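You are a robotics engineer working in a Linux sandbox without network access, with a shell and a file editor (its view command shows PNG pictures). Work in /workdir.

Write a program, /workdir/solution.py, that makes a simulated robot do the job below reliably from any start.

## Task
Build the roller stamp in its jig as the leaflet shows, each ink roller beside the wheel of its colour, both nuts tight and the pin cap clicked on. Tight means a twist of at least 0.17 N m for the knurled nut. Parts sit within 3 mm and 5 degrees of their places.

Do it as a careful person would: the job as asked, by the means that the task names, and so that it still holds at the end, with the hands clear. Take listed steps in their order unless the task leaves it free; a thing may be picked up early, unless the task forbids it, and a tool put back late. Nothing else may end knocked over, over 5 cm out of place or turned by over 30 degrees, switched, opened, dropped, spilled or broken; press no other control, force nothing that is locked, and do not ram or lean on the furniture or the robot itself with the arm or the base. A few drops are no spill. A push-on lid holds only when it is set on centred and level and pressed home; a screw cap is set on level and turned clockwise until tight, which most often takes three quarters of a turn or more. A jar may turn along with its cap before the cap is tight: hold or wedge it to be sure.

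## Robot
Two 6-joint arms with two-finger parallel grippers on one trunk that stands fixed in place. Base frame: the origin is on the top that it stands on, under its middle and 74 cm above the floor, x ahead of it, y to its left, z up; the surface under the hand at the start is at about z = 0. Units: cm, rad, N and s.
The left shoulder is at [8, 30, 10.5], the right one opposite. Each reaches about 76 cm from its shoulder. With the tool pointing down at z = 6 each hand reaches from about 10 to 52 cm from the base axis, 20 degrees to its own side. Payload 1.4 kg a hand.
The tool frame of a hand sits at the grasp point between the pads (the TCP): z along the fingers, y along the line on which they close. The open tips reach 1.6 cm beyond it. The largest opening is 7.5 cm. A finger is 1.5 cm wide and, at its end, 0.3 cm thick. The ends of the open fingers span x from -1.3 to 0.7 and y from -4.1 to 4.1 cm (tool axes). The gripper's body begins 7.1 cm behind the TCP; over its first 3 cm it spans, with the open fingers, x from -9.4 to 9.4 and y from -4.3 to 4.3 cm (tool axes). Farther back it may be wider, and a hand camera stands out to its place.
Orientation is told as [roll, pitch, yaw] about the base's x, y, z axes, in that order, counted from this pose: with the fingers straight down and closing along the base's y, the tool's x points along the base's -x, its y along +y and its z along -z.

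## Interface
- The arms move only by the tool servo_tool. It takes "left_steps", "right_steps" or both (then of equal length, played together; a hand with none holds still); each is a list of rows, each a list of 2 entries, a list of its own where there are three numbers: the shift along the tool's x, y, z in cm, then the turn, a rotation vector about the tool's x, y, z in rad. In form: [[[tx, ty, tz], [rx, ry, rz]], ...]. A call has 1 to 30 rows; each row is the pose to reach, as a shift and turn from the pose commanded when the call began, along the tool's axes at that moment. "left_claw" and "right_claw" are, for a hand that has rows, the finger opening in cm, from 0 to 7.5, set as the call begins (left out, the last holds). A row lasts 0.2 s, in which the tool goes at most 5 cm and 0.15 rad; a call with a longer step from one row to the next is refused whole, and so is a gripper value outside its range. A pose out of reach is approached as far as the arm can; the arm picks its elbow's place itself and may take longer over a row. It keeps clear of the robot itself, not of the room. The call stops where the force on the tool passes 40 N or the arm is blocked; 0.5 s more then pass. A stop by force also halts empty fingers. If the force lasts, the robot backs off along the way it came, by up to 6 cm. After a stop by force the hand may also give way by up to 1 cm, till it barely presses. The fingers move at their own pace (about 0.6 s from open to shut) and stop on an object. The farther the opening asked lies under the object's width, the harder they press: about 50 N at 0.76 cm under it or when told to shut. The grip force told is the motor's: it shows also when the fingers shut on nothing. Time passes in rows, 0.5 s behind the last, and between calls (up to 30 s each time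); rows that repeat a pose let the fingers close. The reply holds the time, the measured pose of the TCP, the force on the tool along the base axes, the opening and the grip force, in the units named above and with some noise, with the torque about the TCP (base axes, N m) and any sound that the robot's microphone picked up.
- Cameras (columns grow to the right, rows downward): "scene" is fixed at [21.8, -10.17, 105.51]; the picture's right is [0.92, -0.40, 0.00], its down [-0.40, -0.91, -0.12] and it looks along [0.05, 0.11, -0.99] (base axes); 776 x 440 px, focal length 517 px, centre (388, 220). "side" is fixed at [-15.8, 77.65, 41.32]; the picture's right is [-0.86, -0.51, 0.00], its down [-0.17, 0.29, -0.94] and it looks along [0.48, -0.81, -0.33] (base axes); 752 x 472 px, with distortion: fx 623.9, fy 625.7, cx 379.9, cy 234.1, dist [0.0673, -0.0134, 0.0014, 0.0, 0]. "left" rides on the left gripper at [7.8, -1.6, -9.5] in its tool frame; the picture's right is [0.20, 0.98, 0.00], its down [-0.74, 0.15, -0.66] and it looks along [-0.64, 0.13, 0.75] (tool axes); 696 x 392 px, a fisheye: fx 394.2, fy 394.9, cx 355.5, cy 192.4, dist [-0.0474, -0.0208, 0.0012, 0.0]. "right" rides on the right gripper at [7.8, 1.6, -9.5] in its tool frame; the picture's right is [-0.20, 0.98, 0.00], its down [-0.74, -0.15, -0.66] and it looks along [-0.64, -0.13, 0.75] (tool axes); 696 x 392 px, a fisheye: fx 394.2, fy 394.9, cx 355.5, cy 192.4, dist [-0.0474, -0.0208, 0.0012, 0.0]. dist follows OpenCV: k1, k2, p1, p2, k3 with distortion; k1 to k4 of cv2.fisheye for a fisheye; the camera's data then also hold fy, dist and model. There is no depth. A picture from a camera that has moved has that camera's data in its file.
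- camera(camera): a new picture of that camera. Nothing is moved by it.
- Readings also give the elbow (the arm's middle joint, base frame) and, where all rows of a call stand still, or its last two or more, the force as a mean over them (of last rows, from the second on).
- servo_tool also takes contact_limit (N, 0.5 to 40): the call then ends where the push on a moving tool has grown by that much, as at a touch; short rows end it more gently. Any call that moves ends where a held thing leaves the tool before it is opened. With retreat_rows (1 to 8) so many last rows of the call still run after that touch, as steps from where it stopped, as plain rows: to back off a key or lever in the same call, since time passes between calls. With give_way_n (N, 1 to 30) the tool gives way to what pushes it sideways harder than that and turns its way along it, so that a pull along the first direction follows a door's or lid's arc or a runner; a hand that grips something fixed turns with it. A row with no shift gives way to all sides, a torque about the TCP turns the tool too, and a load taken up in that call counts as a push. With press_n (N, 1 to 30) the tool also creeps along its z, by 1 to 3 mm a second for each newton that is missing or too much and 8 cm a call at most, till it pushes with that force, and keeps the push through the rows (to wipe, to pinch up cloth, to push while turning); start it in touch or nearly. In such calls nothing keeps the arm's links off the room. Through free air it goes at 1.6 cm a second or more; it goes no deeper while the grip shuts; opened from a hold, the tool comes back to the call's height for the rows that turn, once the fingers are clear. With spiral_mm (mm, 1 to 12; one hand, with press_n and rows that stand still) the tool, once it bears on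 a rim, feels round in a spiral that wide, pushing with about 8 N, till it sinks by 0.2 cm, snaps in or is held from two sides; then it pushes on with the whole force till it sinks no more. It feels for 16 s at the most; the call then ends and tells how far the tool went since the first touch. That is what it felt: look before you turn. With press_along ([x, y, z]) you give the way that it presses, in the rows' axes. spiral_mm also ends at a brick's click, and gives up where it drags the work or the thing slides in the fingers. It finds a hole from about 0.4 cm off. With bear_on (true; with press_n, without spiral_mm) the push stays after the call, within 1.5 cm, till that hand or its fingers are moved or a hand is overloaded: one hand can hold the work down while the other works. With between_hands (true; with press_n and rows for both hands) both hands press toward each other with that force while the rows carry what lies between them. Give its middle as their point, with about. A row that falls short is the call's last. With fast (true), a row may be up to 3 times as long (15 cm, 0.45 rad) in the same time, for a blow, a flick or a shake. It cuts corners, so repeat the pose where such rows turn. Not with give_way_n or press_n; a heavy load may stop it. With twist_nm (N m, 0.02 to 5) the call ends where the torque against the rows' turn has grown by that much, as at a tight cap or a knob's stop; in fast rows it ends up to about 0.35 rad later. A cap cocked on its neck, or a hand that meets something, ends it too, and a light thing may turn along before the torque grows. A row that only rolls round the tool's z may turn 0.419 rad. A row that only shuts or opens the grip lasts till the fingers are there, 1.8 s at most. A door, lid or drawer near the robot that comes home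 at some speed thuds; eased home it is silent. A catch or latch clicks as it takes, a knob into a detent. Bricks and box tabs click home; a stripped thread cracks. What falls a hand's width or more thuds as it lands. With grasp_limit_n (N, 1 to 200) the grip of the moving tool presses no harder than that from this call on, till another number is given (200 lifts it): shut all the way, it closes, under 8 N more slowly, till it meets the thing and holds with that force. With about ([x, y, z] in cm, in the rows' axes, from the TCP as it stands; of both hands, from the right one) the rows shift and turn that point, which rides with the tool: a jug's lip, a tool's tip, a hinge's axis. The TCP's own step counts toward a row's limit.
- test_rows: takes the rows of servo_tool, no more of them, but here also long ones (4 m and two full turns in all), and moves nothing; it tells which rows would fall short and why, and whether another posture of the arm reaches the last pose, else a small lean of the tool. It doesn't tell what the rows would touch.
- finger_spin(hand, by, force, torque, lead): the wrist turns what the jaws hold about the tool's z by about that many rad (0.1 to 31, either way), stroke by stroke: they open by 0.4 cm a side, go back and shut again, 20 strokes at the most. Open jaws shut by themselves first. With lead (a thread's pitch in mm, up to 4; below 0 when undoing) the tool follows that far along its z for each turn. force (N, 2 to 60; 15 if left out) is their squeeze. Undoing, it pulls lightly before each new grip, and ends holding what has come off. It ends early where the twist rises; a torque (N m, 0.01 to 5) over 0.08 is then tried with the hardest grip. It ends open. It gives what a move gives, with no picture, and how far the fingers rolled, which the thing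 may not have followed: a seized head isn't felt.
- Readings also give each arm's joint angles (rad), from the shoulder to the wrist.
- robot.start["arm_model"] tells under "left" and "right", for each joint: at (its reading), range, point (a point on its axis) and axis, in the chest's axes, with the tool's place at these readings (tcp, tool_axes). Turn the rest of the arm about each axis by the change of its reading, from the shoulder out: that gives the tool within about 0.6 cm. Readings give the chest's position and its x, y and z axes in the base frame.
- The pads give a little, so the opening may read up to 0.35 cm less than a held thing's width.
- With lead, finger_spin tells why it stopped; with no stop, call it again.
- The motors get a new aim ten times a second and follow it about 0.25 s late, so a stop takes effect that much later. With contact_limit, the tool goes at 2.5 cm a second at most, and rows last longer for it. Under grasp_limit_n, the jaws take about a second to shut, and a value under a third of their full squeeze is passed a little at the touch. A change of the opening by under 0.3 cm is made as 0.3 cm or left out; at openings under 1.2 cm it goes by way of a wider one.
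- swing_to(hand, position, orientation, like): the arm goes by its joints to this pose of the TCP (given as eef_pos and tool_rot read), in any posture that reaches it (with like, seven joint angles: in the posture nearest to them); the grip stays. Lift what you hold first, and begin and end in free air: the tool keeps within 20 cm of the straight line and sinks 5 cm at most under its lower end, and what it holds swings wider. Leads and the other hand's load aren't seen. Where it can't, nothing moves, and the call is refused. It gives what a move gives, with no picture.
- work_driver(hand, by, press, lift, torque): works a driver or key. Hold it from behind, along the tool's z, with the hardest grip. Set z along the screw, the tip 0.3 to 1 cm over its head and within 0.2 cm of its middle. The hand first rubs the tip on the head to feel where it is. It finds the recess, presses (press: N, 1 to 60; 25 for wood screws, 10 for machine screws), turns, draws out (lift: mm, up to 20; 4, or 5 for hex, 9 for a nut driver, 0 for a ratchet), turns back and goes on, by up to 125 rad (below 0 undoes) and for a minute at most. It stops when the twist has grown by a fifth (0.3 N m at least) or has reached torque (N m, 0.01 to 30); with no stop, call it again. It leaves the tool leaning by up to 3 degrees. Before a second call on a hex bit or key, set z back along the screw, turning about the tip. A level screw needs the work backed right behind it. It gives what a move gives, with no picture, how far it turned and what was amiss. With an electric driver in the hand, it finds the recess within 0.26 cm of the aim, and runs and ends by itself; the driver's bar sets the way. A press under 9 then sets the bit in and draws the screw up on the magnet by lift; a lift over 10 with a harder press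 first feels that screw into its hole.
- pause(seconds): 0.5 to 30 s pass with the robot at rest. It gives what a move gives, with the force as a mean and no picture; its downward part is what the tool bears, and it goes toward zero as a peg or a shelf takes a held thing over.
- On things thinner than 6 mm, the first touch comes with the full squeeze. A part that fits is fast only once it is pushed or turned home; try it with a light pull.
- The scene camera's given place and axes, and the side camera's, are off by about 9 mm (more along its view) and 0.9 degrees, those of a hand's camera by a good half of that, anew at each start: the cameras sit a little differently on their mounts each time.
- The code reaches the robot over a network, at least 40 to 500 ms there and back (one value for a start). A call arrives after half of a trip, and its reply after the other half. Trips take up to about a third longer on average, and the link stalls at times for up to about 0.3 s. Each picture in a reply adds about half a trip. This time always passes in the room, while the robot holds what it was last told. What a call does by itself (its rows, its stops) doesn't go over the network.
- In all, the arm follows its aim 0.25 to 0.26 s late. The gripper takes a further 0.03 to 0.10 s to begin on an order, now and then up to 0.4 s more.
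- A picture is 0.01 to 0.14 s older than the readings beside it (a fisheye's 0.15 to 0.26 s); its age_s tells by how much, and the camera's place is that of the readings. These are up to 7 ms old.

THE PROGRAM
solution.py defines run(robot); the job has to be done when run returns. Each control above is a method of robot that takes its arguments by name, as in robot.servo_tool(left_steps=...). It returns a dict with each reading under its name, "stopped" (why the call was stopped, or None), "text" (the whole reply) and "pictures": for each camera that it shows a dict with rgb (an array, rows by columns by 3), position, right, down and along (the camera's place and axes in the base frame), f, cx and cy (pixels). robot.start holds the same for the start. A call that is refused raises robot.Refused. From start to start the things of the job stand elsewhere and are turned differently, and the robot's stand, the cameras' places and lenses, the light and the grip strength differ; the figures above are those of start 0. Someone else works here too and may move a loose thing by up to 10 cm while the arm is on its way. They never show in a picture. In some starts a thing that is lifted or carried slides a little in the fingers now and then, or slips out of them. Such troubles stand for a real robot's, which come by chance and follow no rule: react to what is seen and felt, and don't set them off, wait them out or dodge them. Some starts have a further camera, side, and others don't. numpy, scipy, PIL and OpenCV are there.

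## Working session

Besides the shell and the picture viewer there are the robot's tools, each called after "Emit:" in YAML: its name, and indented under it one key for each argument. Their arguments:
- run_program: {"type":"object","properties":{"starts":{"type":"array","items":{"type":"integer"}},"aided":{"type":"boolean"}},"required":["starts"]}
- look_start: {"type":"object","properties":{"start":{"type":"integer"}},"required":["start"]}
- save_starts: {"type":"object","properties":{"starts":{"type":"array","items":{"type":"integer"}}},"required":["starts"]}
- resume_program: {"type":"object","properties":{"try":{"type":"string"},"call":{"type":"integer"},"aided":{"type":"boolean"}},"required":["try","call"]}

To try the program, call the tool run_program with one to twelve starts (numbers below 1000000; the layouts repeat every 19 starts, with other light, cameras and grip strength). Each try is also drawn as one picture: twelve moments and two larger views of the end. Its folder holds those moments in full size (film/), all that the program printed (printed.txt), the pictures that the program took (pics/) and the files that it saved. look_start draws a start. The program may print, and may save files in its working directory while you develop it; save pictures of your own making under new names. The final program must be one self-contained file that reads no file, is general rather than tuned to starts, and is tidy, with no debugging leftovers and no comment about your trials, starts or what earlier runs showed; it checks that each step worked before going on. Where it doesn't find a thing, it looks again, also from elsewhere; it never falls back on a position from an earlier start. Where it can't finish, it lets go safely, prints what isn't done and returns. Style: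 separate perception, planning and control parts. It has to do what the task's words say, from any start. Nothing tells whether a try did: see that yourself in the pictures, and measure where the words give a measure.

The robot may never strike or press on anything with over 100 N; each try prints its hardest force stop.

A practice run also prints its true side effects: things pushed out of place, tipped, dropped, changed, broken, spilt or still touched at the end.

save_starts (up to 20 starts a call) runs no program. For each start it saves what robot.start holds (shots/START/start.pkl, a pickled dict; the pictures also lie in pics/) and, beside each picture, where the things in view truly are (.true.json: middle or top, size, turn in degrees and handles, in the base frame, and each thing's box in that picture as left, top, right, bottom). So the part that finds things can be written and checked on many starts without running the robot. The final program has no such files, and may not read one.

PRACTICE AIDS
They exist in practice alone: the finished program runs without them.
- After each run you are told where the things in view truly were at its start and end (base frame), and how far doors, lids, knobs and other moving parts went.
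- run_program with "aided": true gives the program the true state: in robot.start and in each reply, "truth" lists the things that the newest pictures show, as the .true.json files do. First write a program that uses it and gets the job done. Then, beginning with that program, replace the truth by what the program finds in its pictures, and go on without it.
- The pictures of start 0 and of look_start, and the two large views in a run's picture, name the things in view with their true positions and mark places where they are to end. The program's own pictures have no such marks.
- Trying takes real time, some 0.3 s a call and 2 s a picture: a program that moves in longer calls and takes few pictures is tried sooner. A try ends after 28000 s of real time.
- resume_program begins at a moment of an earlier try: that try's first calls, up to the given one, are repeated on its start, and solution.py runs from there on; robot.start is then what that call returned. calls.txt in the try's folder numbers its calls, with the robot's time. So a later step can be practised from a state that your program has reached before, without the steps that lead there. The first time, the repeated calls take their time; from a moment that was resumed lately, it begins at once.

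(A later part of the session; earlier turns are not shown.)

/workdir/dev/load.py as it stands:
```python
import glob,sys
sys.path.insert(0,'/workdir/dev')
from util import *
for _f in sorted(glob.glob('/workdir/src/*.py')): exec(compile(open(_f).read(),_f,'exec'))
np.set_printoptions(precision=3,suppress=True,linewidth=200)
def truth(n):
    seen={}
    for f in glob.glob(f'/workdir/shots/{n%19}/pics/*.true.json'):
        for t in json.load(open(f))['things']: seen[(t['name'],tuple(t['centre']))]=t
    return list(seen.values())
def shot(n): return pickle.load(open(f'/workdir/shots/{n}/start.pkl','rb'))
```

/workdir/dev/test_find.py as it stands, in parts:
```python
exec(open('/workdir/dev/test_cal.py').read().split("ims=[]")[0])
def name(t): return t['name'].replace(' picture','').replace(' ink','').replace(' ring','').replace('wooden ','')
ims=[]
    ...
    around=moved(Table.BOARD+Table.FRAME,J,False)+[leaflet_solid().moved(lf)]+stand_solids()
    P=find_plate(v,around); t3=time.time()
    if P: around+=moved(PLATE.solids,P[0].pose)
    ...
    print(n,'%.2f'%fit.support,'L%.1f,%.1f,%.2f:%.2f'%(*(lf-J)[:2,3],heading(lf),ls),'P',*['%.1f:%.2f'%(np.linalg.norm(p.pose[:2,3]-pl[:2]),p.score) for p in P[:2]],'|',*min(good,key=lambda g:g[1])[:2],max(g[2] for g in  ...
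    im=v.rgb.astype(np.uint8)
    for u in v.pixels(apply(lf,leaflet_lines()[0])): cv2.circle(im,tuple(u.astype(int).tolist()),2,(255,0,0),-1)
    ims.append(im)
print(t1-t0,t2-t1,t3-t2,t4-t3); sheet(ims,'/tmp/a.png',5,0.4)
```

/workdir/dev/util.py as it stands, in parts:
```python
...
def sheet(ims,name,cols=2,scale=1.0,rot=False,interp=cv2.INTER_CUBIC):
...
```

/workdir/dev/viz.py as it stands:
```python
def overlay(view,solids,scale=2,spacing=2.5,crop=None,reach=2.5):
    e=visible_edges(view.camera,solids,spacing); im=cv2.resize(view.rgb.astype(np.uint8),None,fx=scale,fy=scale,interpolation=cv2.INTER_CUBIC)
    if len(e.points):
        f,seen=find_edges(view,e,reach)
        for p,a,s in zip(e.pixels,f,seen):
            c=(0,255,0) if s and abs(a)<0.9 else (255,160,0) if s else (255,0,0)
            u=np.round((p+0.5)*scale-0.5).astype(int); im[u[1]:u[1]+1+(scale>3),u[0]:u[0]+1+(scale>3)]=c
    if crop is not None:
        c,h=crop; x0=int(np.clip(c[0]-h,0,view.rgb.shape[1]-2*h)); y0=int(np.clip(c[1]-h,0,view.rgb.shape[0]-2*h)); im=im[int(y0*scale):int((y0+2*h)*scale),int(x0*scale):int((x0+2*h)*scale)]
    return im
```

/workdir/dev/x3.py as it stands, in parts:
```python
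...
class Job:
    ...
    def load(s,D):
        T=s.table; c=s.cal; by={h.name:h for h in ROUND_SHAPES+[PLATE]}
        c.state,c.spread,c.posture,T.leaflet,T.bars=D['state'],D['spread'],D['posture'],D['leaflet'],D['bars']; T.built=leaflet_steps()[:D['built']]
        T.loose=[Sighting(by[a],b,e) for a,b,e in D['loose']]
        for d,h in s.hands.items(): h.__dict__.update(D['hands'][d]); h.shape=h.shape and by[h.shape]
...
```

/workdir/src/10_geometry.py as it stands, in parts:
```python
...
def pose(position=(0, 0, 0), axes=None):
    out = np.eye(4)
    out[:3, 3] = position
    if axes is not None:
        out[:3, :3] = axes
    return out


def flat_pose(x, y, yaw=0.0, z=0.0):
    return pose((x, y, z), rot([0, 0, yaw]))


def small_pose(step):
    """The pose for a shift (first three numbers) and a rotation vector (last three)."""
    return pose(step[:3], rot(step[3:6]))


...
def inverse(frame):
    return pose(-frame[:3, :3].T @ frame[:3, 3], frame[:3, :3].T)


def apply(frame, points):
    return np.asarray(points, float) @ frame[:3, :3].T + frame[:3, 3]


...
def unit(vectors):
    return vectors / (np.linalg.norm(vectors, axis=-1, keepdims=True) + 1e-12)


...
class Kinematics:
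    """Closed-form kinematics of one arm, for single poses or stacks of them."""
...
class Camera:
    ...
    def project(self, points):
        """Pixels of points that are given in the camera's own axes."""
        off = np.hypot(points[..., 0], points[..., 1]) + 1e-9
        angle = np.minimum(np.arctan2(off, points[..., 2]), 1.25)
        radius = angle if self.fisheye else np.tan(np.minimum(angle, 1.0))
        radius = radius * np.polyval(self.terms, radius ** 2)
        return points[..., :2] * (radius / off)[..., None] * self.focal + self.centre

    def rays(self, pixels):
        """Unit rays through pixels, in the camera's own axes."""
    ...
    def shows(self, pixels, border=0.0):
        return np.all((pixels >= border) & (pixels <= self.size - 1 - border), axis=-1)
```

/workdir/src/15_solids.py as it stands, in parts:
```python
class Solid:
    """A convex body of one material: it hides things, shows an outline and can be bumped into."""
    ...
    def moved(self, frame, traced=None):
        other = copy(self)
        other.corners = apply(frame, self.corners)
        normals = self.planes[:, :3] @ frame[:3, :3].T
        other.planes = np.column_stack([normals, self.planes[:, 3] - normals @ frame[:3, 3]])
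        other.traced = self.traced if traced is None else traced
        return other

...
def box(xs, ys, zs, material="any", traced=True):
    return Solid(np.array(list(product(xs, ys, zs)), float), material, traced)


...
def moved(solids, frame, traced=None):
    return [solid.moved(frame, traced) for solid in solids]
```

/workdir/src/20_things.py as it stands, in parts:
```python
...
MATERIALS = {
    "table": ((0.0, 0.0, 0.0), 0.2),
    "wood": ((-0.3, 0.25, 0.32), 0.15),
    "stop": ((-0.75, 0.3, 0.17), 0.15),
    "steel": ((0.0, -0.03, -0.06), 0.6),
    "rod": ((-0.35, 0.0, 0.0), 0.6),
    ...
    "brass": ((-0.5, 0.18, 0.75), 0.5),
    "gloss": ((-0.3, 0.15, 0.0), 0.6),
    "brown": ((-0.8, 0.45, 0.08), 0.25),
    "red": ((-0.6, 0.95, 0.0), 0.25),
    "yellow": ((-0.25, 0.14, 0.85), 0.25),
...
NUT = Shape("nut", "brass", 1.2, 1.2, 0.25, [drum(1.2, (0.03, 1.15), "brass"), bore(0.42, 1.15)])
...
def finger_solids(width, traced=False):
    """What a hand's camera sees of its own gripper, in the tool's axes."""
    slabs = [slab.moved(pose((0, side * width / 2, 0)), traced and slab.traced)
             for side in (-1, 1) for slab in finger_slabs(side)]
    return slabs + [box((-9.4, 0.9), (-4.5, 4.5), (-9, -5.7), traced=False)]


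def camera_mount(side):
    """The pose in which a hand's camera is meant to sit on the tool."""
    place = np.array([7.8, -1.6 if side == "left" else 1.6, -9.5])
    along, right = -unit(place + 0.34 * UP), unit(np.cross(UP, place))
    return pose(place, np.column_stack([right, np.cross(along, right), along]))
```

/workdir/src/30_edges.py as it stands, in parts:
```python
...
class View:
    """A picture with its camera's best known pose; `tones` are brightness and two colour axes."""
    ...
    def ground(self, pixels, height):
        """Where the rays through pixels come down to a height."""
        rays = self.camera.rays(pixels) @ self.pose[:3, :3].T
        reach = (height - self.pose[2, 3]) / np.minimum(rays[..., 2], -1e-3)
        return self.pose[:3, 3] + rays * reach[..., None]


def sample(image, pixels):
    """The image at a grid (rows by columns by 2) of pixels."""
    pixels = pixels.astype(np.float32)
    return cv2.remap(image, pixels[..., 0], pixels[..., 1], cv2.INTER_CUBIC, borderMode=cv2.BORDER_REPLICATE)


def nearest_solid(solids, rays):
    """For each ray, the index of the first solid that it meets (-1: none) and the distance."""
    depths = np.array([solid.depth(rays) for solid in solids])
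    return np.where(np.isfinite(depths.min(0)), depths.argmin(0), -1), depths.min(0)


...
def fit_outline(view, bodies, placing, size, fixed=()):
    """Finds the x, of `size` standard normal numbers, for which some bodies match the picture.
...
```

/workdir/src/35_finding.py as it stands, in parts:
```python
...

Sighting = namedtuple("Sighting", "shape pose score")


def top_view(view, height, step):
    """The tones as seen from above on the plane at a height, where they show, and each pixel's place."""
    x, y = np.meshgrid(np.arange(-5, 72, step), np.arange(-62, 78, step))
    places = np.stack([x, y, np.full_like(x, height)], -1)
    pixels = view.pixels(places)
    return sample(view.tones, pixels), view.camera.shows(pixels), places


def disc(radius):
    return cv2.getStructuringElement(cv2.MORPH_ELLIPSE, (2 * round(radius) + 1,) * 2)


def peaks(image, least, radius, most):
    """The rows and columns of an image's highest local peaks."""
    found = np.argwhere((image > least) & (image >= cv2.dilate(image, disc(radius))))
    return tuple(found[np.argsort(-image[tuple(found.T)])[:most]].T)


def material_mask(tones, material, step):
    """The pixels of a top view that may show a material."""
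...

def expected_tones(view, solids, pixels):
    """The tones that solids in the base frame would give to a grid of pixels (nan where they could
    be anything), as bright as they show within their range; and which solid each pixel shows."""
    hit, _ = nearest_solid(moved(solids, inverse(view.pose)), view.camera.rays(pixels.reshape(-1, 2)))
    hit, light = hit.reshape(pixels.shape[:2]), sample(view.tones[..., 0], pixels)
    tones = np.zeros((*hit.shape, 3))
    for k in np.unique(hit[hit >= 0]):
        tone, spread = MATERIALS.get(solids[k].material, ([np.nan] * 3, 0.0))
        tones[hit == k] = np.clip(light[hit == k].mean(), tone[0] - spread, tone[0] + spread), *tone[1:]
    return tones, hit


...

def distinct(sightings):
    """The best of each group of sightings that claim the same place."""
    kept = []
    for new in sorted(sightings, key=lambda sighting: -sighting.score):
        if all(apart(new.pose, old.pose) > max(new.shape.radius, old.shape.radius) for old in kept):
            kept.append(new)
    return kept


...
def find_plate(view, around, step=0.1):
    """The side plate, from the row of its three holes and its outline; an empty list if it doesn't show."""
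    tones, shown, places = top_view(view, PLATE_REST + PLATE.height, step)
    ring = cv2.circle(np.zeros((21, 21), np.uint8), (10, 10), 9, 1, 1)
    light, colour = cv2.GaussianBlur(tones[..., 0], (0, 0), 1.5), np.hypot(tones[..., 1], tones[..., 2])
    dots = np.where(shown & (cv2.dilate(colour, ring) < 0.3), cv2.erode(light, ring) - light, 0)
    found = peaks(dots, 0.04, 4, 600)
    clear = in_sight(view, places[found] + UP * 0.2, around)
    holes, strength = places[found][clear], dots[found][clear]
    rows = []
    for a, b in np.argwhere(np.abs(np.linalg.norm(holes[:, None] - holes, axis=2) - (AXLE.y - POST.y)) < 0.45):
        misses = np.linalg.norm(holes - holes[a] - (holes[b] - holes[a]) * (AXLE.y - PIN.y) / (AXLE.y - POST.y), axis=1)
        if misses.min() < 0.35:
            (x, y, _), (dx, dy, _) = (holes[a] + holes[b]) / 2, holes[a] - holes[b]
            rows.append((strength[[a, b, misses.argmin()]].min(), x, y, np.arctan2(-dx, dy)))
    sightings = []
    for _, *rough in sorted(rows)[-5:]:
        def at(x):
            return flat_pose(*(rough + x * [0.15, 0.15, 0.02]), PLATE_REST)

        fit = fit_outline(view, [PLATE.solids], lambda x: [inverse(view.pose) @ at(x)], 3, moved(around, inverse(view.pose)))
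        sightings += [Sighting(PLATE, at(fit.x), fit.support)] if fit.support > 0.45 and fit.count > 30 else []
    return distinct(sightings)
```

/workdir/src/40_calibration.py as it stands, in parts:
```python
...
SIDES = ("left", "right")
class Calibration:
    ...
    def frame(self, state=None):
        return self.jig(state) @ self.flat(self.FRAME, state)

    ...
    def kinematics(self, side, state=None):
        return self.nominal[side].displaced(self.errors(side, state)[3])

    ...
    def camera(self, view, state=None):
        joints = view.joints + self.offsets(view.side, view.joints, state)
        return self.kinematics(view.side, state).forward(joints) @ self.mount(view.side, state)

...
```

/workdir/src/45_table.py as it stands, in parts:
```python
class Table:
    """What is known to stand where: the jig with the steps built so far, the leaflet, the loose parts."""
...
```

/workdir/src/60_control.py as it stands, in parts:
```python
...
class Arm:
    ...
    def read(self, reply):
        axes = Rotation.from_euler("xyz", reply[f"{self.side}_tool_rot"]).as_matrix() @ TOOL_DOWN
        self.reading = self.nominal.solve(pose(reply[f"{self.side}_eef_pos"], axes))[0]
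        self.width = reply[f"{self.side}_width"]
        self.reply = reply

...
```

View /tmp/a.png

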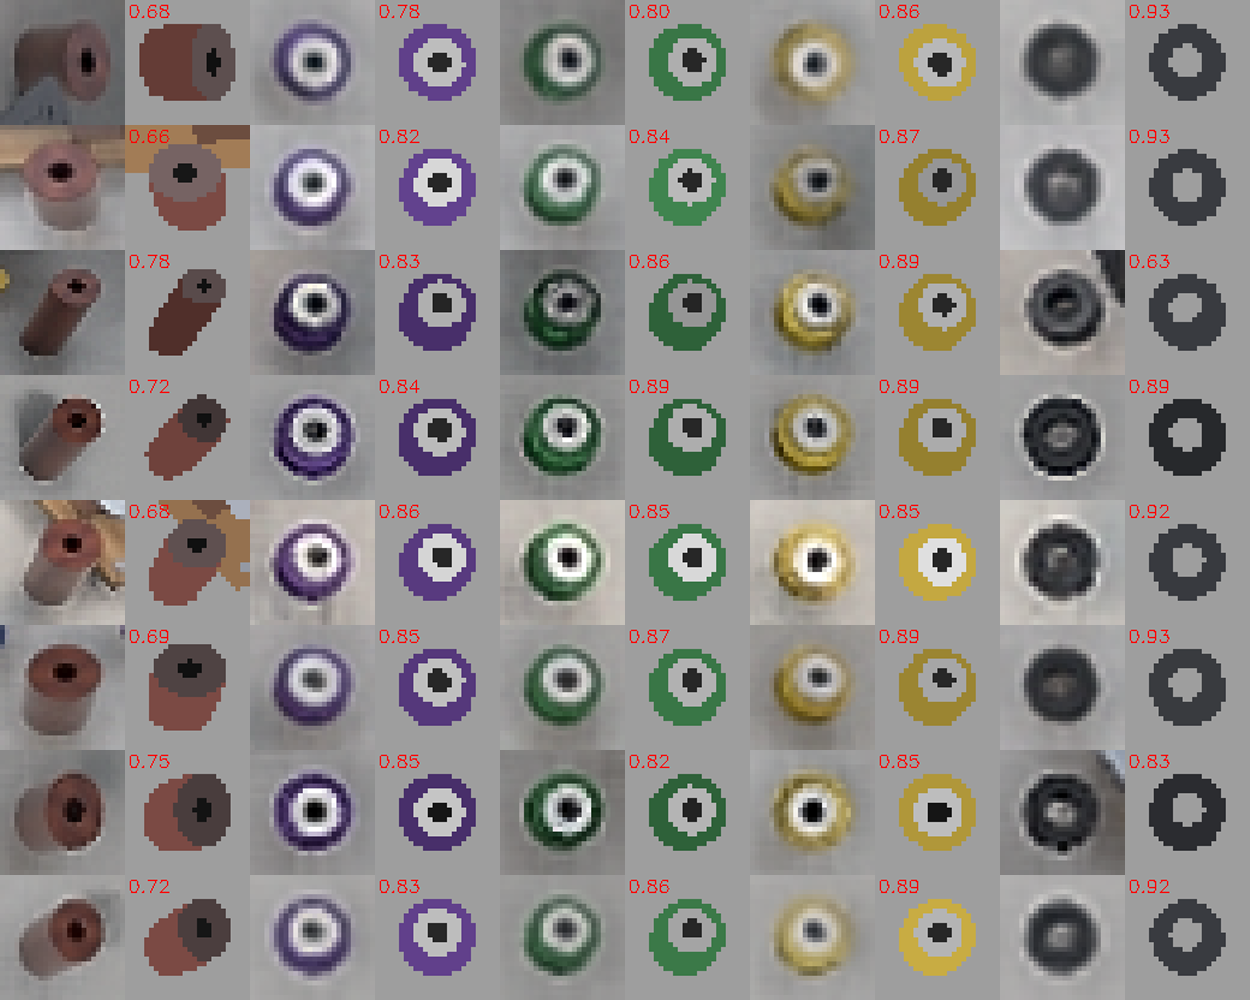

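```bash
cd /workdir && cat runs/012_start15/printed.txt | cut -c1-200; cat runs/014_start15/printed.txt | cut -c1-260; cat runs/011_start15/printed.txt | cut -c1-200 | head -40; python - <<'E'
import pickle
L,N=pickle.load(open('/workdir/runs/014_start15/log.pkl','rb'))
for l in L:
    if l[2].get('heard') or l[2].get('stopped'): print(repr(l[2].get('heard')),repr(l[2].get('stopped'))); 
print(L[3][2].keys())
E
```

```text
0 g7 0.12/0.024 0.13/0.019 [-0.08  0.11 -0.38]
1 g12 0.16/0.023 0.12/0.027 [ 0.06  0.06 -0.36]
2 g7 0.11/0.022 0.12/0.022 [ 0.02  0.05 -0.41]
3 g12 0.11/0.026 0.11/0.025 [ 0.03  0.01 -0.41]
4 g12 0.13/0.026 0.10/0.027 [-0.02  0.05 -0.39]
5 g11 0.13/0.027 0.11/0.032 [-0.01  0.02 -0.5 ]
6 g11 0.14/0.027 0.20/0.039 [-0.07  0.   -0.57]
7 g7 0.16/0.026 0.08/0.021 [ 0.06  0.09 -0.62]
8 g10 0.17/0.027 0.14/0.024 0.11/0.022 0.14/0.025 0.06/0.017 0.23/0.029 0.23/0.032 0.13/0.018 [ 0.04  0.09 -0.6 ]
9 g14 0.17/0.031 0.20/0.032 0.18/0.026 0.14/0.023 0.09/0.017 0.26/0.037 0.27/0.031 0.13/0.024 [-0.01  0.14 -0.53]
10 g21 0.25/0.036 0.20/0.031 0.20/0.025 0.15/0.026 0.12/0.020 0.16/0.028 0.31/0.048 0.23/0.034 [ 0.03  0.15 -0.34]
11 g34 0.36/0.046 0.35/0.048 0.40/0.049 0.37/0.050 0.32/0.047 0.26/0.040 0.18/0.032 0.38/0.054 [-0.03  0.06 -0.58]
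12 g45 0.44/0.059 0.60/0.069 0.62/0.069 0.55/0.062 0.46/0.058 0.38/0.048 0.24/0.033 0.52/0.065 [ 0.17  0.29 -0.38]
13 g59 0.41/0.055 0.72/0.083 0.87/0.094 0.76/0.089 0.63/0.073 0.44/0.052 0.24/0.037 0.67/0.082 [ 0.03  0.21 -0.49]
[-0.11 -0.05 -0.74] F[4. 6. 2.] T[-0.11  0.   -0.09] lag6 -0.015 w 1.32 g 59  
4 [-0.13 -0.03 -0.83] F[4. 6. 7.] T[-0.08  0.04 -0.07] lag6 -0.015 w 1.32 g 59   [ 0.  0.  0. -0.  0. -0.] ['stopped', 'text', 'clock', 'pictures']
8 [-0.14  0.   -0.93] F[ 1.  3. 11.] T[-0.12  0.05 -0.09] lag6 -0.014 w 1.32 g 59   [ 0.  0.  0. -0. -0. -0.] ['stopped', 'text', 'clock', 'pictures']
12 [-0.15  0.01 -1.04] F[-0.  1. 14.] T[-0.04  0.03 -0.05] lag6 -0.014 w 1.32 g 59   [ 0.   -0.    0.01 -0.01 -0.   -0.  ] ['stopped', 'text', 'clock', 'pictures']
16 [-0.14 -0.03 -1.21] F[-1.  1. 20.] T[ 0.    0.05 -0.02] lag6 -0.014 w 1.32 g 59  ['heard: snap'] [-0.   -0.    0.02 -0.02 -0.   -0.  ] ['stopped', 'text', 'clock', 'heard', 'pictures']
20 [-0.25 -0.1  -1.49] F[-2. -1. 24.] T[-0.01  0.    0.01] lag6 -0.014 w 1.32 g 60   [-0.   -0.    0.03 -0.02 -0.01 -0.  ] ['stopped', 'text', 'clock', 'pictures']
25 [-0.26 -0.08 -2.03] F[-1. -3. 29.] T[0.09 0.02 0.04] lag6 -0.014 w 1.30 g 59   [-0.    0.01  0.04 -0.03 -0.01 -0.  ] ['stopped', 'text', 'clock', 'pictures']
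30 [-0.19  0.16 -1.  ] F[-1. -0.  3.] T[-0.1   0.    0.02] lag6 0.000 w 1.30 g 59 stopped in row 5 (right hand): the arm was blocked; the commanded pose is now the measured one ['stops so far: 1', 'stopped in row 5 (right hand): the arm was blocked; the comman
[-0.12  0.11 -0.89] F[-2. -2. -1.] T[ 0.    0.01 -0.04] lag6 -0.011 w 1.30 g 59  ['stops so far: 1'] [-0.   -0.01  0.03 -0.03 -0.01 -0.  ]
[('pin cap', array([ 22.73, -17.34]), 0.95), ('nut', array([ 54.98, -16.61]), 0.77), ('nut', array([ 43.49, -14.01]), 0.76), ('nut', array([44.94, -7.15]), 0.74), ('spacer', array([  7.98, -21.21]), 0
Plan(cost=np.float64(2.181166654632328), side='right', tilt=0.45, pick=Pick(cost=np.float64(0.06772430869965118), yaw=np.float64(0.5235987755982987), opening=4.0), place=Place(cost=np.float64(0.313442
  0.78/102  0.85/108 err [-0.09  0.07 -0.01] w 2.25 1 0.64/56
  hov 1 0.68/73 1 0.75/65 [-0.04 -0.01 -0.01] k 0 [-0.03  0.04  0.32]
set 0.0 [-0.04 -0.02 -0.01] F[7. 9. 5.] T[-0.15 -0.04  0.02] lag6 0.017 w 2.25 g 59  
set -0.2 [-0.1  -0.02 -0.01] F[7. 8. 4.] T[-0.04  0.09  0.1 ] lag6 0.014 w 2.25 g 59  
set -0.4 [-0.16  0.   -0.11] F[3. 3. 8.] T[-0.14  0.13 -0.1 ] lag6 -0.022 w 2.25 g 59  
0 0.96 [-0.08 -0.   -0.02] F[6. 7. 3.] T[-0.08  0.06  0.13] lag6 0.023 w 2.31 g 12  
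0 0.17 [-0.13  0.09 -0.09] F[-5. -9. -5.] T[-0.01 -0.03  0.12] lag6 0.027 w 2.31 g 12  
1 0.96 [-0.03  0.02 -0.03] F[5. 8. 4.] T[-0.08  0.03  0.12] lag6 0.023 w 2.42 g 6  
1 0.17 [-0.14  0.1  -0.11] F[-5. -9.  0.] T[ 0.03 -0.01  0.15] lag6 0.021 w 2.42 g 6  
2 0.96 [-0.07  0.03 -0.02] F[6. 8. 3.] T[-0.13  0.03  0.14] lag6 0.025 w 2.33 g 7  
2 0.17 [-0.12  0.11 -0.09] F[ -5. -10.   0.] T[0.   0.02 0.12] lag6 0.025 w 2.33 g 7  
3 0.96 [-0.13 -0.08 -0.07] F[6. 8. 3.] T[-0.11  0.02  0.13] lag6 0.024 w 2.37 g 12  
3 0.17 [-0.2   0.1  -0.15] F[ -5. -10.   0.] T[ 0.1  -0.03  0.12] lag6 0.025 w 2.37 g 12  
4 0.96 [-0.08  0.   -0.  ] F[6. 6. 2.] T[-0.06  0.05  0.1 ] lag6 0.021 w 2.33 g 9  
4 0.17 [-0.14  0.11 -0.09] F[ -5. -10.  -0.] T[0.04 0.01 0.13] lag6 0.026 w 2.33 g 9  
5 0.96 [-0.06  0.01 -0.07] F[6. 8. 4.] T[-0.07  0.03  0.11] lag6 0.020 w 2.37 g 12  
5 0.17 [-0.1   0.13 -0.15] F[ -4. -10.  -1.] T[ 0.05 -0.03  0.1 ] lag6 0.024 w 2.37 g 12  
6 0.96 [-0.03 -0.01 -0.02] F[7. 7. 3.] T[-0.11  0.03  0.13] lag6 0.021 w 2.35 g 10  
6 0.17 [-0.16  0.13 -0.09] F[ -6. -10.   0.] T[0.   0.02 0.09] lag6 0.022 w 2.33 g 10  
7 0.96 [-0.03  0.    0.01] F[6. 8. 4.] T[-0.09  0.06  0.1 ] lag6 0.023 w 2.35 g 12  
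7 0.17 [-0.12  0.12 -0.06] F[ -5. -10.   1.] T[0.11 0.02 0.12] lag6 0.026 w 2.35 g 11  
8 0.96 [-0.05  0.03 -0.01] F[6. 8. 5.] T[-0.08  0.08  0.09] lag6 0.021 w 2.37 g 7  
8 0.17 [-0.11  0.11 -0.08] F[ -5. -10.   0.] T[0.03 0.04 0.1 ] lag6 0.022 w 2.37 g 7  
9 0.96 [-0.06 -0.05  0.05] F[6. 8. 4.] T[-0.09  0.04  0.12] lag6 0.027 w 2.31 g 9  
9 0.17 [-0.16  0.11 -0.01] F[ -5. -10.   0.] T[0.08 0.04 0.09] lag6 0.023 w 2.31 g 9  
10 0.96 [0.05 0.04 0.06] F[5. 7. 4.] T[-0.1   0.06  0.11] lag6 0.023 w 2.37 g 12  
10 0.17 [-0.09  0.11  0.01] F[-4. -9. -0.] T[-0.04 -0.01  0.11] lag6 0.031 w 2.37 g 12  
11 0.96 [ 0.04  0.08 -0.09] F[7. 7. 3.] T[-0.14  0.01  0.11] lag6 0.022 w 2.31 g 12  
11 0.17 [-0.    0.13 -0.18] F[-4. -9.  0.] T[ 0.01 -0.05  0.11] lag6 0.027 w 2.31 g 13  
12 0.96 [-0.1   0.01 -0.06] F[7. 7. 2.] T[-0.07  0.03  0.11] lag6 0.018 w 2.39 g 6  
12 0.17 [-0.13  0.1  -0.1 ] F[ -4. -10.  -0.] T[ 0.03 -0.04  0.09] lag6 0.025 w 2.39 g 7  
13 0.96 [-0.04  0.07 -0.01] F[6. 7. 4.] T[-0.03  0.01  0.11] lag6 0.023 w 2.31 g 6  
13 0.17 [-0.02  0.11 -0.07] F[ -4. -10.  -0.] T[0.06 0.03 0.1 ] lag6 0.023 w 2.31 g 6  
'snap' None
None 'stopped in row 5 (right hand): the arm was blocked; the commanded pose is now the measured one'
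dict_keys(['stopped', 'text', 'taken', 'pictures'])
```

```bash
cd /workdir && python - <<'E'
import re
p='src/20_things.py'; s=open(p).read()
s=s.replace('''    "gloss": ((-0.3, 0.15, 0.0), 0.6),
    "brown": ((-0.8, 0.45, 0.08), 0.25),
''','''    "gloss": ((-0.45, 0.36, 0.06), 0.6),
    "brown": ((-0.65, 0.3, 0.06), 0.4),
''')
open(p,'w').write(s)
p='src/35_finding.py'; s=open(p).read()
a=s.index('def expected_tones'); b=s.index('def distinct')
s=s[:a]+'''def window(view, solids):
    """A grid of pixels over some solids and a margin round them, and their size in pixels."""
    corners = view.pixels(np.vstack([solid.corners for solid in solids]))
    low, high = corners.min(0), corners.max(0)
    size = (high - low).min()
    return np.stack(np.meshgrid(*np.linspace(low - 0.2 * size - 1, high + 0.2 * size + 1, 26).T), -1), size


def expected_tones(view, solids, pixels):
    """The tones that solids in the base frame would give to a grid of pixels (nan where they could
    be anything), as bright as they show within their range; and which solid each pixel shows."""
    hit, _ = nearest_solid(moved(solids, inverse(view.pose)), view.camera.rays(pixels.reshape(-1, 2)))
    hit, light = hit.reshape(pixels.shape[:2]), sample(view.tones[..., 0], pixels)
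    tones = np.zeros((*hit.shape, 3))
    for k in np.unique(hit[hit >= 0]):
        tone, spread = MATERIALS.get(solids[k].material, ([np.nan] * 3, 0.0))
        tones[hit == k] = np.clip(light[hit == k].mean(), tone[0] - spread, tone[0] + spread), *tone[1:]
    return tones, hit


def resemblance(view, solids, around, slack):
    """How well the picture correlates with these solids on their surroundings (1 at best), and
    at which shift in pixels; `slack` is the largest shift tried, as a share of their size."""
    pixels, size = window(view, solids)
    expected, hit = expected_tones(view, [*solids, *around], pixels)
    known = np.isfinite(expected[..., 0]) & view.camera.shows(pixels)
    if (known & (hit >= 0) & (hit < len(solids))).sum() < 30:
        return 0.0, np.zeros(2)
    expected, cell = np.nan_to_num(expected, nan=-0.5), (pixels[1, 1] - pixels[0, 0])[::-1]
    expected = np.dstack([ndimage.gaussian_filter(expected[..., k], blur / cell + 0.3)
                          for k, blur in enumerate((0.5, 1.1, 1.1))])
    shifts = np.array(list(product(np.linspace(-1, 1, 7), repeat=2))) * slack * size
    a, b = expected[known], sample(view.tones, pixels[known] + shifts[:, None])
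    a, b = ((tones - tones.mean(-2, keepdims=True)) * TONE_WEIGHTS for tones in (a, b))
    scores = np.sum(a * b, axis=(1, 2)) / np.sqrt(np.sum(a * a) * np.sum(b * b, axis=(1, 2)) + 1e-9)
    return float(scores.max()), shifts[scores.argmax()]


def presence(view, solids, around):
    """How much better the picture fits with these solids than without (-1 to 1); None if they wouldn't show."""
    pixels, _ = window(view, solids)
    (there, hit), (gone, _) = (expected_tones(view, things, pixels) for things in ([*solids, *around], around))
    telling = (hit >= 0) & (hit < len(solids)) & np.isfinite(there + gone).all(-1) & view.camera.shows(pixels)
    if telling.sum() < 35:
        return None
    seen = sample(view.tones, pixels)[telling]
    near, far = (np.linalg.norm((tones[telling] - seen) * TONE_WEIGHTS, axis=1).mean() for tones in (there, gone))
    return (far - near) / (far + near)


def in_sight(view, points, around):
    """Whether points within the robot's reach show in the picture, past the solids around."""
    local = apply(inverse(view.pose), points)
    _, depth = nearest_solid(moved(around, inverse(view.pose)), unit(local))
    near = (points[:, 0] > -10) & (np.hypot(points[:, 0], np.abs(points[:, 1]) - 30) < 75)
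    return near & view.camera.shows(view.camera.project(local)) & (depth > np.linalg.norm(local, axis=1))


def sight(view, shape, middle, around):
    """The best match for an upright round part whose middle is near a point."""
    for slack in (0.27, 0.08):
        score, shift = resemblance(view, moved(shape.solids, flat_pose(*middle[:2])), around, slack)
        middle = view.ground(view.pixels(middle) + shift, middle[2])
        if score < 0.45:
            break
    return Sighting(shape, flat_pose(*middle[:2]), score)


def find_round_parts(view, shapes, around, step=0.2):
    """Upright round parts that the picture seems to show; `around` are solids known to be there."""
    tops = {height: top_view(view, height, step) for height in (0.9, 4.5, 7.5)}
    sightings = []
    for shape in shapes:
        patch = np.mean([material_mask(tones, shape.material, step) & shown
                         for height, (tones, shown, _) in tops.items() if height < max(shape.height, 1)], axis=0)
        core, halo = (cv2.filter2D(patch, -1, kernel / kernel.sum())
                      for kernel in (disc(shape.radius / step), disc((shape.radius + 1) / step)))
        places = tops[0.9][2][peaks(cv2.GaussianBlur(core - halo, (0, 0), 0.3 / step), 0.1, shape.radius / step, 100)]
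        places[:, 2] = shape.height / 2
        sightings += [sight(view, shape, middle, around) for middle in places[in_sight(view, places, around)][:20]]
    return distinct([sighting for sighting in sightings if sighting.score > 0.62])


'''+s[b:]
s=s.replace('''Sighting = namedtuple("Sighting", "shape pose score")
''','''Sighting = namedtuple("Sighting", "shape pose score")
TONE_WEIGHTS = np.array([0.5, 1.0, 1.0])
''')
open(p,'w').write(s)
p='src/20_things.py'; s=open(p).read()
s=s.replace('''def camera_mount(side):''','''def arm_solids(kinematics, joints):
    """Rough hulls of an arm's links and its gripper, in the base frame."""
    tool, chain = kinematics.chain(joints)
    ball = 4.6 * unit(np.array([way for way in product((-1, 0, 1), repeat=3) if any(way)], float))
    links = [Solid(np.vstack([a + ball, b + ball]), traced=False) for a, b in zip(chain, chain[1:])]
    return links + moved([box((-9.4, 10.0), (-4.5, 4.5), (-16, -5.7), traced=False), *finger_solids(7.5)], tool)


def camera_mount(side):''')
open(p,'w').write(s)
p='dev/test_find.py'; s=open(p).read()
s=s.replace("    P=find_plate(v,around)","""    R=L[7][2] if False else None
    for side in SIDES:
        st=shot(n); K=Kinematics(st,side); q=np.array([-1.0, -0.6, 2.0, 1.3, np.pi / 2, 0.0]) if '_' in a else np.array(st[side+'_joint angles'])[K.JOINTS]; around+=arm_solids(K,q)
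    P=find_plate(v,around)""")
s=s.replace("    im=v.rgb.astype(np.uint8)\n","    im=v.rgb.astype(np.uint8)\n    for so in around[-22:]: cv2.polylines(im,[cv2.convexHull(v.pixels(so.corners).astype(np.int32))],True,(0,255,0))\n").replace("5,0.4)","2,1)").replace("sheet(ims,","sheet(ims[-4:],")
open(p,'w').write(s)
E
python dev/test_find.py $(seq 0 18) 010_start0 010_start1 010_start2 010_start15
```

```text
0 0.95 L16.2,-0.0,0.00:0.39 P 0.0:1.00 | purple 0.77 0.2 ['blue wheel'] pin(18,-27)96 nut(42,-5)93 nut(46,-9)91 pin(67,-61)71 pin(67,-47)70 spa(70,33)64
1 0.91 L17.4,-2.8,0.02:0.41 P 0.0:1.00 | grip 0.72 0.7  pin(24,-21)95 nut(46,-4)81 nut(47,-13)80 pin(68,-61)65 pin(68,-58)65
2 0.86 L16.2,-0.0,0.00:0.42 P 0.1:1.00 | purple 0.74 0.6 ['blue wheel'] pin(17,-23)94 nut(47,-15)73 nut(47,-5)73 pin(55,-56)68 pin(50,-5)67 pin(42,12)64
3 0.91 L15.3,-0.0,0.06:0.36 P 0.0:1.00 | blue r 0.83 0.2  pin(34,-30)95 nut(43,-18)83 red(29,-39)79 nut(44,-6)78 pin(4,37)70 spa(42,2)69 spa(42,11)67 pin(42,12)67
4 0.91 L16.2,-0.0,0.02:0.42 P 0.0:1.00 | blue r 0.85 0.2  nut(41,-9)91 nut(45,-15)90 pin(11,-16)88 pin(64,-60)66 red(30,-39)65
5 0.89 L15.9,0.8,0.00:0.41 P 0.0:1.00 | grip 0.74 0.5 ['blue wheel', 'spacer'] pin(13,-24)91 nut(42,-18)81 pin(42,10)78 pin(42,4)74 nut(43,-4)73
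6 0.86 L16.8,0.8,-0.02:0.40 P 0.0:1.00 | grip 0.78 0.3  pin(28,-22)93 pin(9,-37)81 nut(40,-5)77 nut(48,-8)71 pin(69,-59)70 pin(70,-46)69
7 0.92 L17.1,-2.0,0.02:0.42 P 0.0:1.00 | purple 0.83 0.2 ['blue wheel'] pin(11,-14)95 nut(48,-13)85 nut(45,-5)84 pin(7,-21)80 red(20,-4)67 spa(9,42)63
8 0.95 L16.2,-0.4,-0.06:0.42 P 0.1:0.98 | blue r 0.76 0.2 ['grip'] pin(4,-11)96 nut(41,-16)95 nut(39,-11)94 gre(56,26)66
9 0.96 L16.2,-0.0,0.00:0.40 P 0.1:1.00 | purple 0.8 0.2  pin(27,-26)95 nut(43,-5)90 nut(45,-16)88 pin(67,42)69 red(43,-27)66
10 0.96 L16.2,-0.0,0.00:0.43 P 0.0:1.00 | green  0.82 0.2 ['blue wheel', 'purple wheel'] nut(42,0)92 pin(27,-24)90 nut(46,-5)90 red(41,-12)69 red(30,-34)67 gre(61,36)65 spa(64,35)63
11 0.95 L16.8,-1.6,-0.02:0.35 P 0.0:0.95 71.4:0.55 | blue r 0.82 0.2 ['yellow wheel', 'spacer', 'purple wheel'] pin(24,-16)94 nut(47,5)94 nut(48,-0)93 pin(69,-58)77 nut(64,40)72 red(31,-20)71 pin(69,-48)69 pin(66,-52)65 red(30,-29)62
12 0.88 L17.1,-0.0,-0.02:0.44 P 0.0:1.00 | grip 0.78 0.3 ['blue wheel', 'purple wheel'] nut(42,-5)91 nut(47,-6)87 pin(15,-24)86 pin(9,-23)84 pin(4,-24)81 red(30,-39)74
13 0.51 L14.7,-1.6,-0.02:0.32 P | grip 0.83 0.2 ['spacer', 'green wheel'] pin(8,3)93 nut(45,14)93 nut(45,4)93 pin(3,36)81 red(62,58)73 red(30,-19)71 gre(61,51)66 pin(10,70)64 red(15,11)63
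14 0.94 L17.1,-1.2,-0.02:0.39 P 0.0:1.00 | purple 0.79 0.2 ['blue wheel', 'grip'] pin(21,-17)95 nut(42,-21)91 nut(49,-2)79 pin(5,21)73 pin(8,24)68 pin(18,-51)67 gre(61,26)63
15 0.95 L16.5,-2.0,0.00:0.41 P 0.1:1.00 | grip 0.83 0.1  pin(23,-17)95 pin(9,-22)80 nut(44,-14)75 nut(45,-7)73 spa(38,-54)69 red(33,-51)69 pin(71,-45)64
16 0.93 L16.2,-0.0,0.00:0.42 P 0.1:1.00 | grip 0.75 0.3 ['purple wheel'] pin(22,-13)96 nut(44,-15)92 nut(41,-5)90 pin(10,46)63
17 0.95 L16.2,-4.8,0.06:0.40 P 0.0:1.00 | grip 0.81 0.2  nut(40,-22)93 nut(40,-11)92 pin(15,-14)88 gre(56,26)66 pin(64,-54)63
18 0.95 L17.1,0.4,0.00:0.38 P 0.1:1.00 90.6:0.66 | green  0.8 0.3 ['spacer', 'purple wheel'] pin(24,-0)94 pin(68,-57)75 nut(47,5)73 pin(69,-14)72 red(44,-55)71 pin(4,24)71 pin(68,-27)71 pin(8,-39)70 nut(48,23)67 red(30,-9)64 red(62,68)62
0 0.96 L16.2,-0.0,0.00:0.39 P 0.0:1.00 | purple 0.77 0.2  pin(18,-27)96 nut(42,-5)92 nut(46,-9)89 spa(16,53)81 pin(67,-61)70 pin(67,-47)70 red(30,-39)68 spa(70,33)63 gre(61,31)63
1 0.91 L17.4,-2.8,0.02:0.41 P 0.0:1.00 | grip 0.73 0.7  pin(24,-21)95 nut(46,-4)81 nut(47,-13)79 spa(19,-49)77 spa(19,51)74 red(30,-39)71 red(62,38)70 pin(-5,22)69 pin(68,-48)65 pin(68,-61)65 pin(68,-58)65 gre(61,31)63
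2 0.84 L16.2,-0.0,0.00:0.42 P 0.0:1.00 63.9:0.46 | purple 0.81 0.3  pin(17,-23)93 nut(47,-15)73 nut(47,-5)73 red(30,-39)68 pin(50,-5)66
15 0.95 L16.5,-2.0,0.00:0.41 P 0.1:1.00 | blue r 0.84 0.2  pin(23,-17)95 pin(9,-22)86 nut(44,-14)76 nut(45,-7)74 red(33,-51)72 spa(38,-54)68 pin(71,-45)65
1.061511754989624 1.9388930797576904 0.183135986328125 1.4077837467193604
```

View /tmp/a.png

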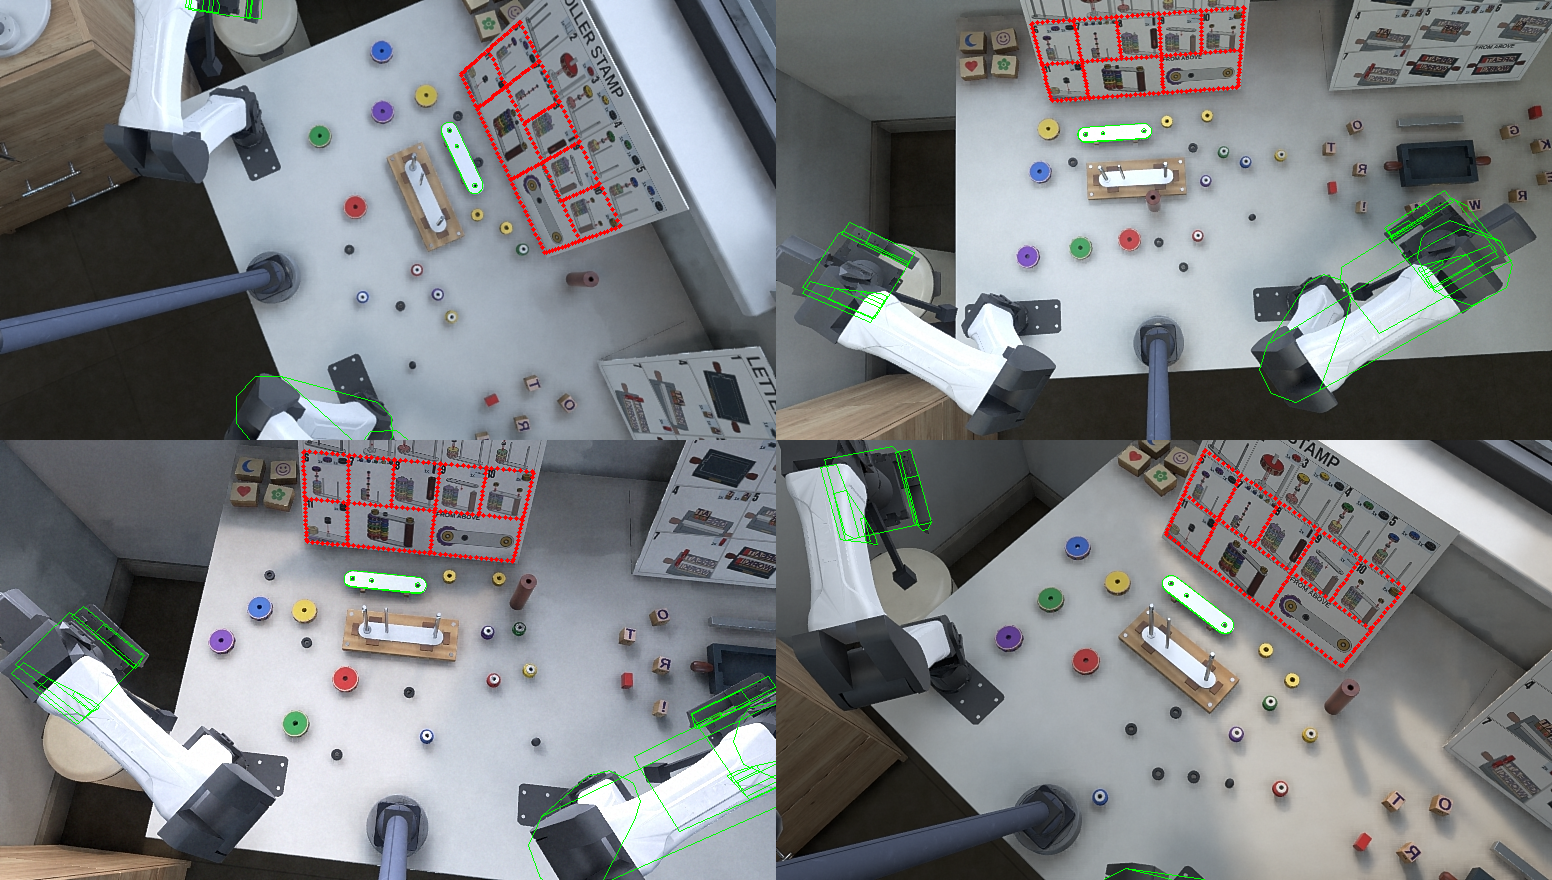

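```bash
cd /workdir && cat > /tmp/v.py <<'E'
exec(open('/workdir/dev/test_cal.py').read().split("ims=[]")[0])
def torgb(t):
    g=t[...,0]-(t[...,1]-t[...,2])/3; L=np.dstack([g+t[...,1],g,g-t[...,2]]); return np.clip(np.exp(L)*150-12,0,255).astype(np.uint8)
ims=[]
for n in [0,1,2,3,5,6,14,15,18,17]:
    v=View(shot(n)['pictures']['scene'])
    tr=truth(n); pl=np.array([t['centre'] for t in tr if t['name']=='side plate'][0]); J=flat_pose(*(pl[:2]-[10,4]))
    sg=np.array([1,1,1.5,.016,.016,.016]); fit=fit_outline(v,[Table.BOARD+Table.FRAME],lambda x:[inverse(v.pose@small_pose(x*sg))@J],6); v.pose=v.pose@small_pose(fit.x*sg)
    around=moved(Table.BOARD+Table.FRAME,J,False)
    S=[s for s in find_round_parts(v,[NUT],around) if 35<s.pose[0,3]<50 and s.pose[1,3]<J[1,3]]
    for s in S[:2]:
        solids=moved(NUT.solids,s.pose); pixels,_=window(v,solids)
        e,hit=expected_tones(v,[*solids,*around],pixels); a=sample(v.tones,pixels); print(n,a[hit==0].mean(0),a[hit==1].mean(0),a[hit<0].mean(0))
        for q in (a,np.nan_to_num(e)):
            im=cv2.resize(torgb(q),(104,104),interpolation=cv2.INTER_NEAREST); ims.append(im)
        cv2.putText(im,'%.2f'%s.score,(2,14),0,0.5,(255,0,0),1)
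sheet(ims,'/tmp/a.png',10,1.0)
E
python /tmp/v.py
```

```text
0 [-0.136  0.13   0.472] [-0.983  0.164  0.595] [-0.137  0.016  0.022]
0 [-0.098  0.126  0.475] [-0.925  0.138  0.642] [-0.176  0.019  0.027]
1 [0.048 0.101 0.435] [-1.21   0.189  0.844] [-0.058  0.017  0.021]
1 [-0.042  0.109  0.456] [-1.251  0.209  1.088] [-0.094  0.016  0.022]
2 [-0.47   0.137  0.541] [-1.395  0.232  1.034] [-0.554  0.022  0.033]
2 [-0.334  0.117  0.539] [-1.754  0.223  0.995] [-0.514  0.008  0.032]
3 [-0.439  0.151  0.496] [-1.514  0.322  1.115] [-0.147  0.013  0.018]
3 [-0.128  0.126  0.498] [-1.077  0.259  1.014] [-0.188  0.018  0.024]
5 [-0.183  0.145  0.525] [-1.502  0.392  0.717] [-0.066  0.016  0.024]
5 [0.02  0.116 0.482] [-1.608  0.501  0.684] [-0.151  0.02   0.029]
6 [-0.125  0.118  0.499] [-1.297  0.258  0.838] [-0.009  0.054  0.064]
6 [-0.04   0.095  0.478] [-1.277  0.237  1.143] [-0.21   0.003  0.019]
14 [-0.587  0.118  0.406] [-1.1    0.164  0.642] [-0.156  0.022  0.019]
14 [-0.325  0.115  0.444] [-1.139  0.178  0.908] [-0.326  0.034  0.037]
15 [-0.023  0.121  0.51 ] [-1.494  0.277  1.163] [-0.061  0.031  0.041]
15 [-0.042  0.119  0.493] [-1.263  0.278  1.121] [-0.093  0.027  0.04 ]
18 [0.034 0.06  0.341] [-1.153  0.111  0.908] [-0.043  0.015  0.02 ]
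18 [-0.021  0.08   0.393] [-1.121  0.148  1.248] [-0.205  0.029  0.047]
17 [-0.862  0.14   0.498] [-1.11   0.163  0.416] [-0.191  0.025  0.024]
17 [-0.634  0.121  0.47 ] [-1.09   0.154  0.419] [-0.193  0.027  0.027]
```

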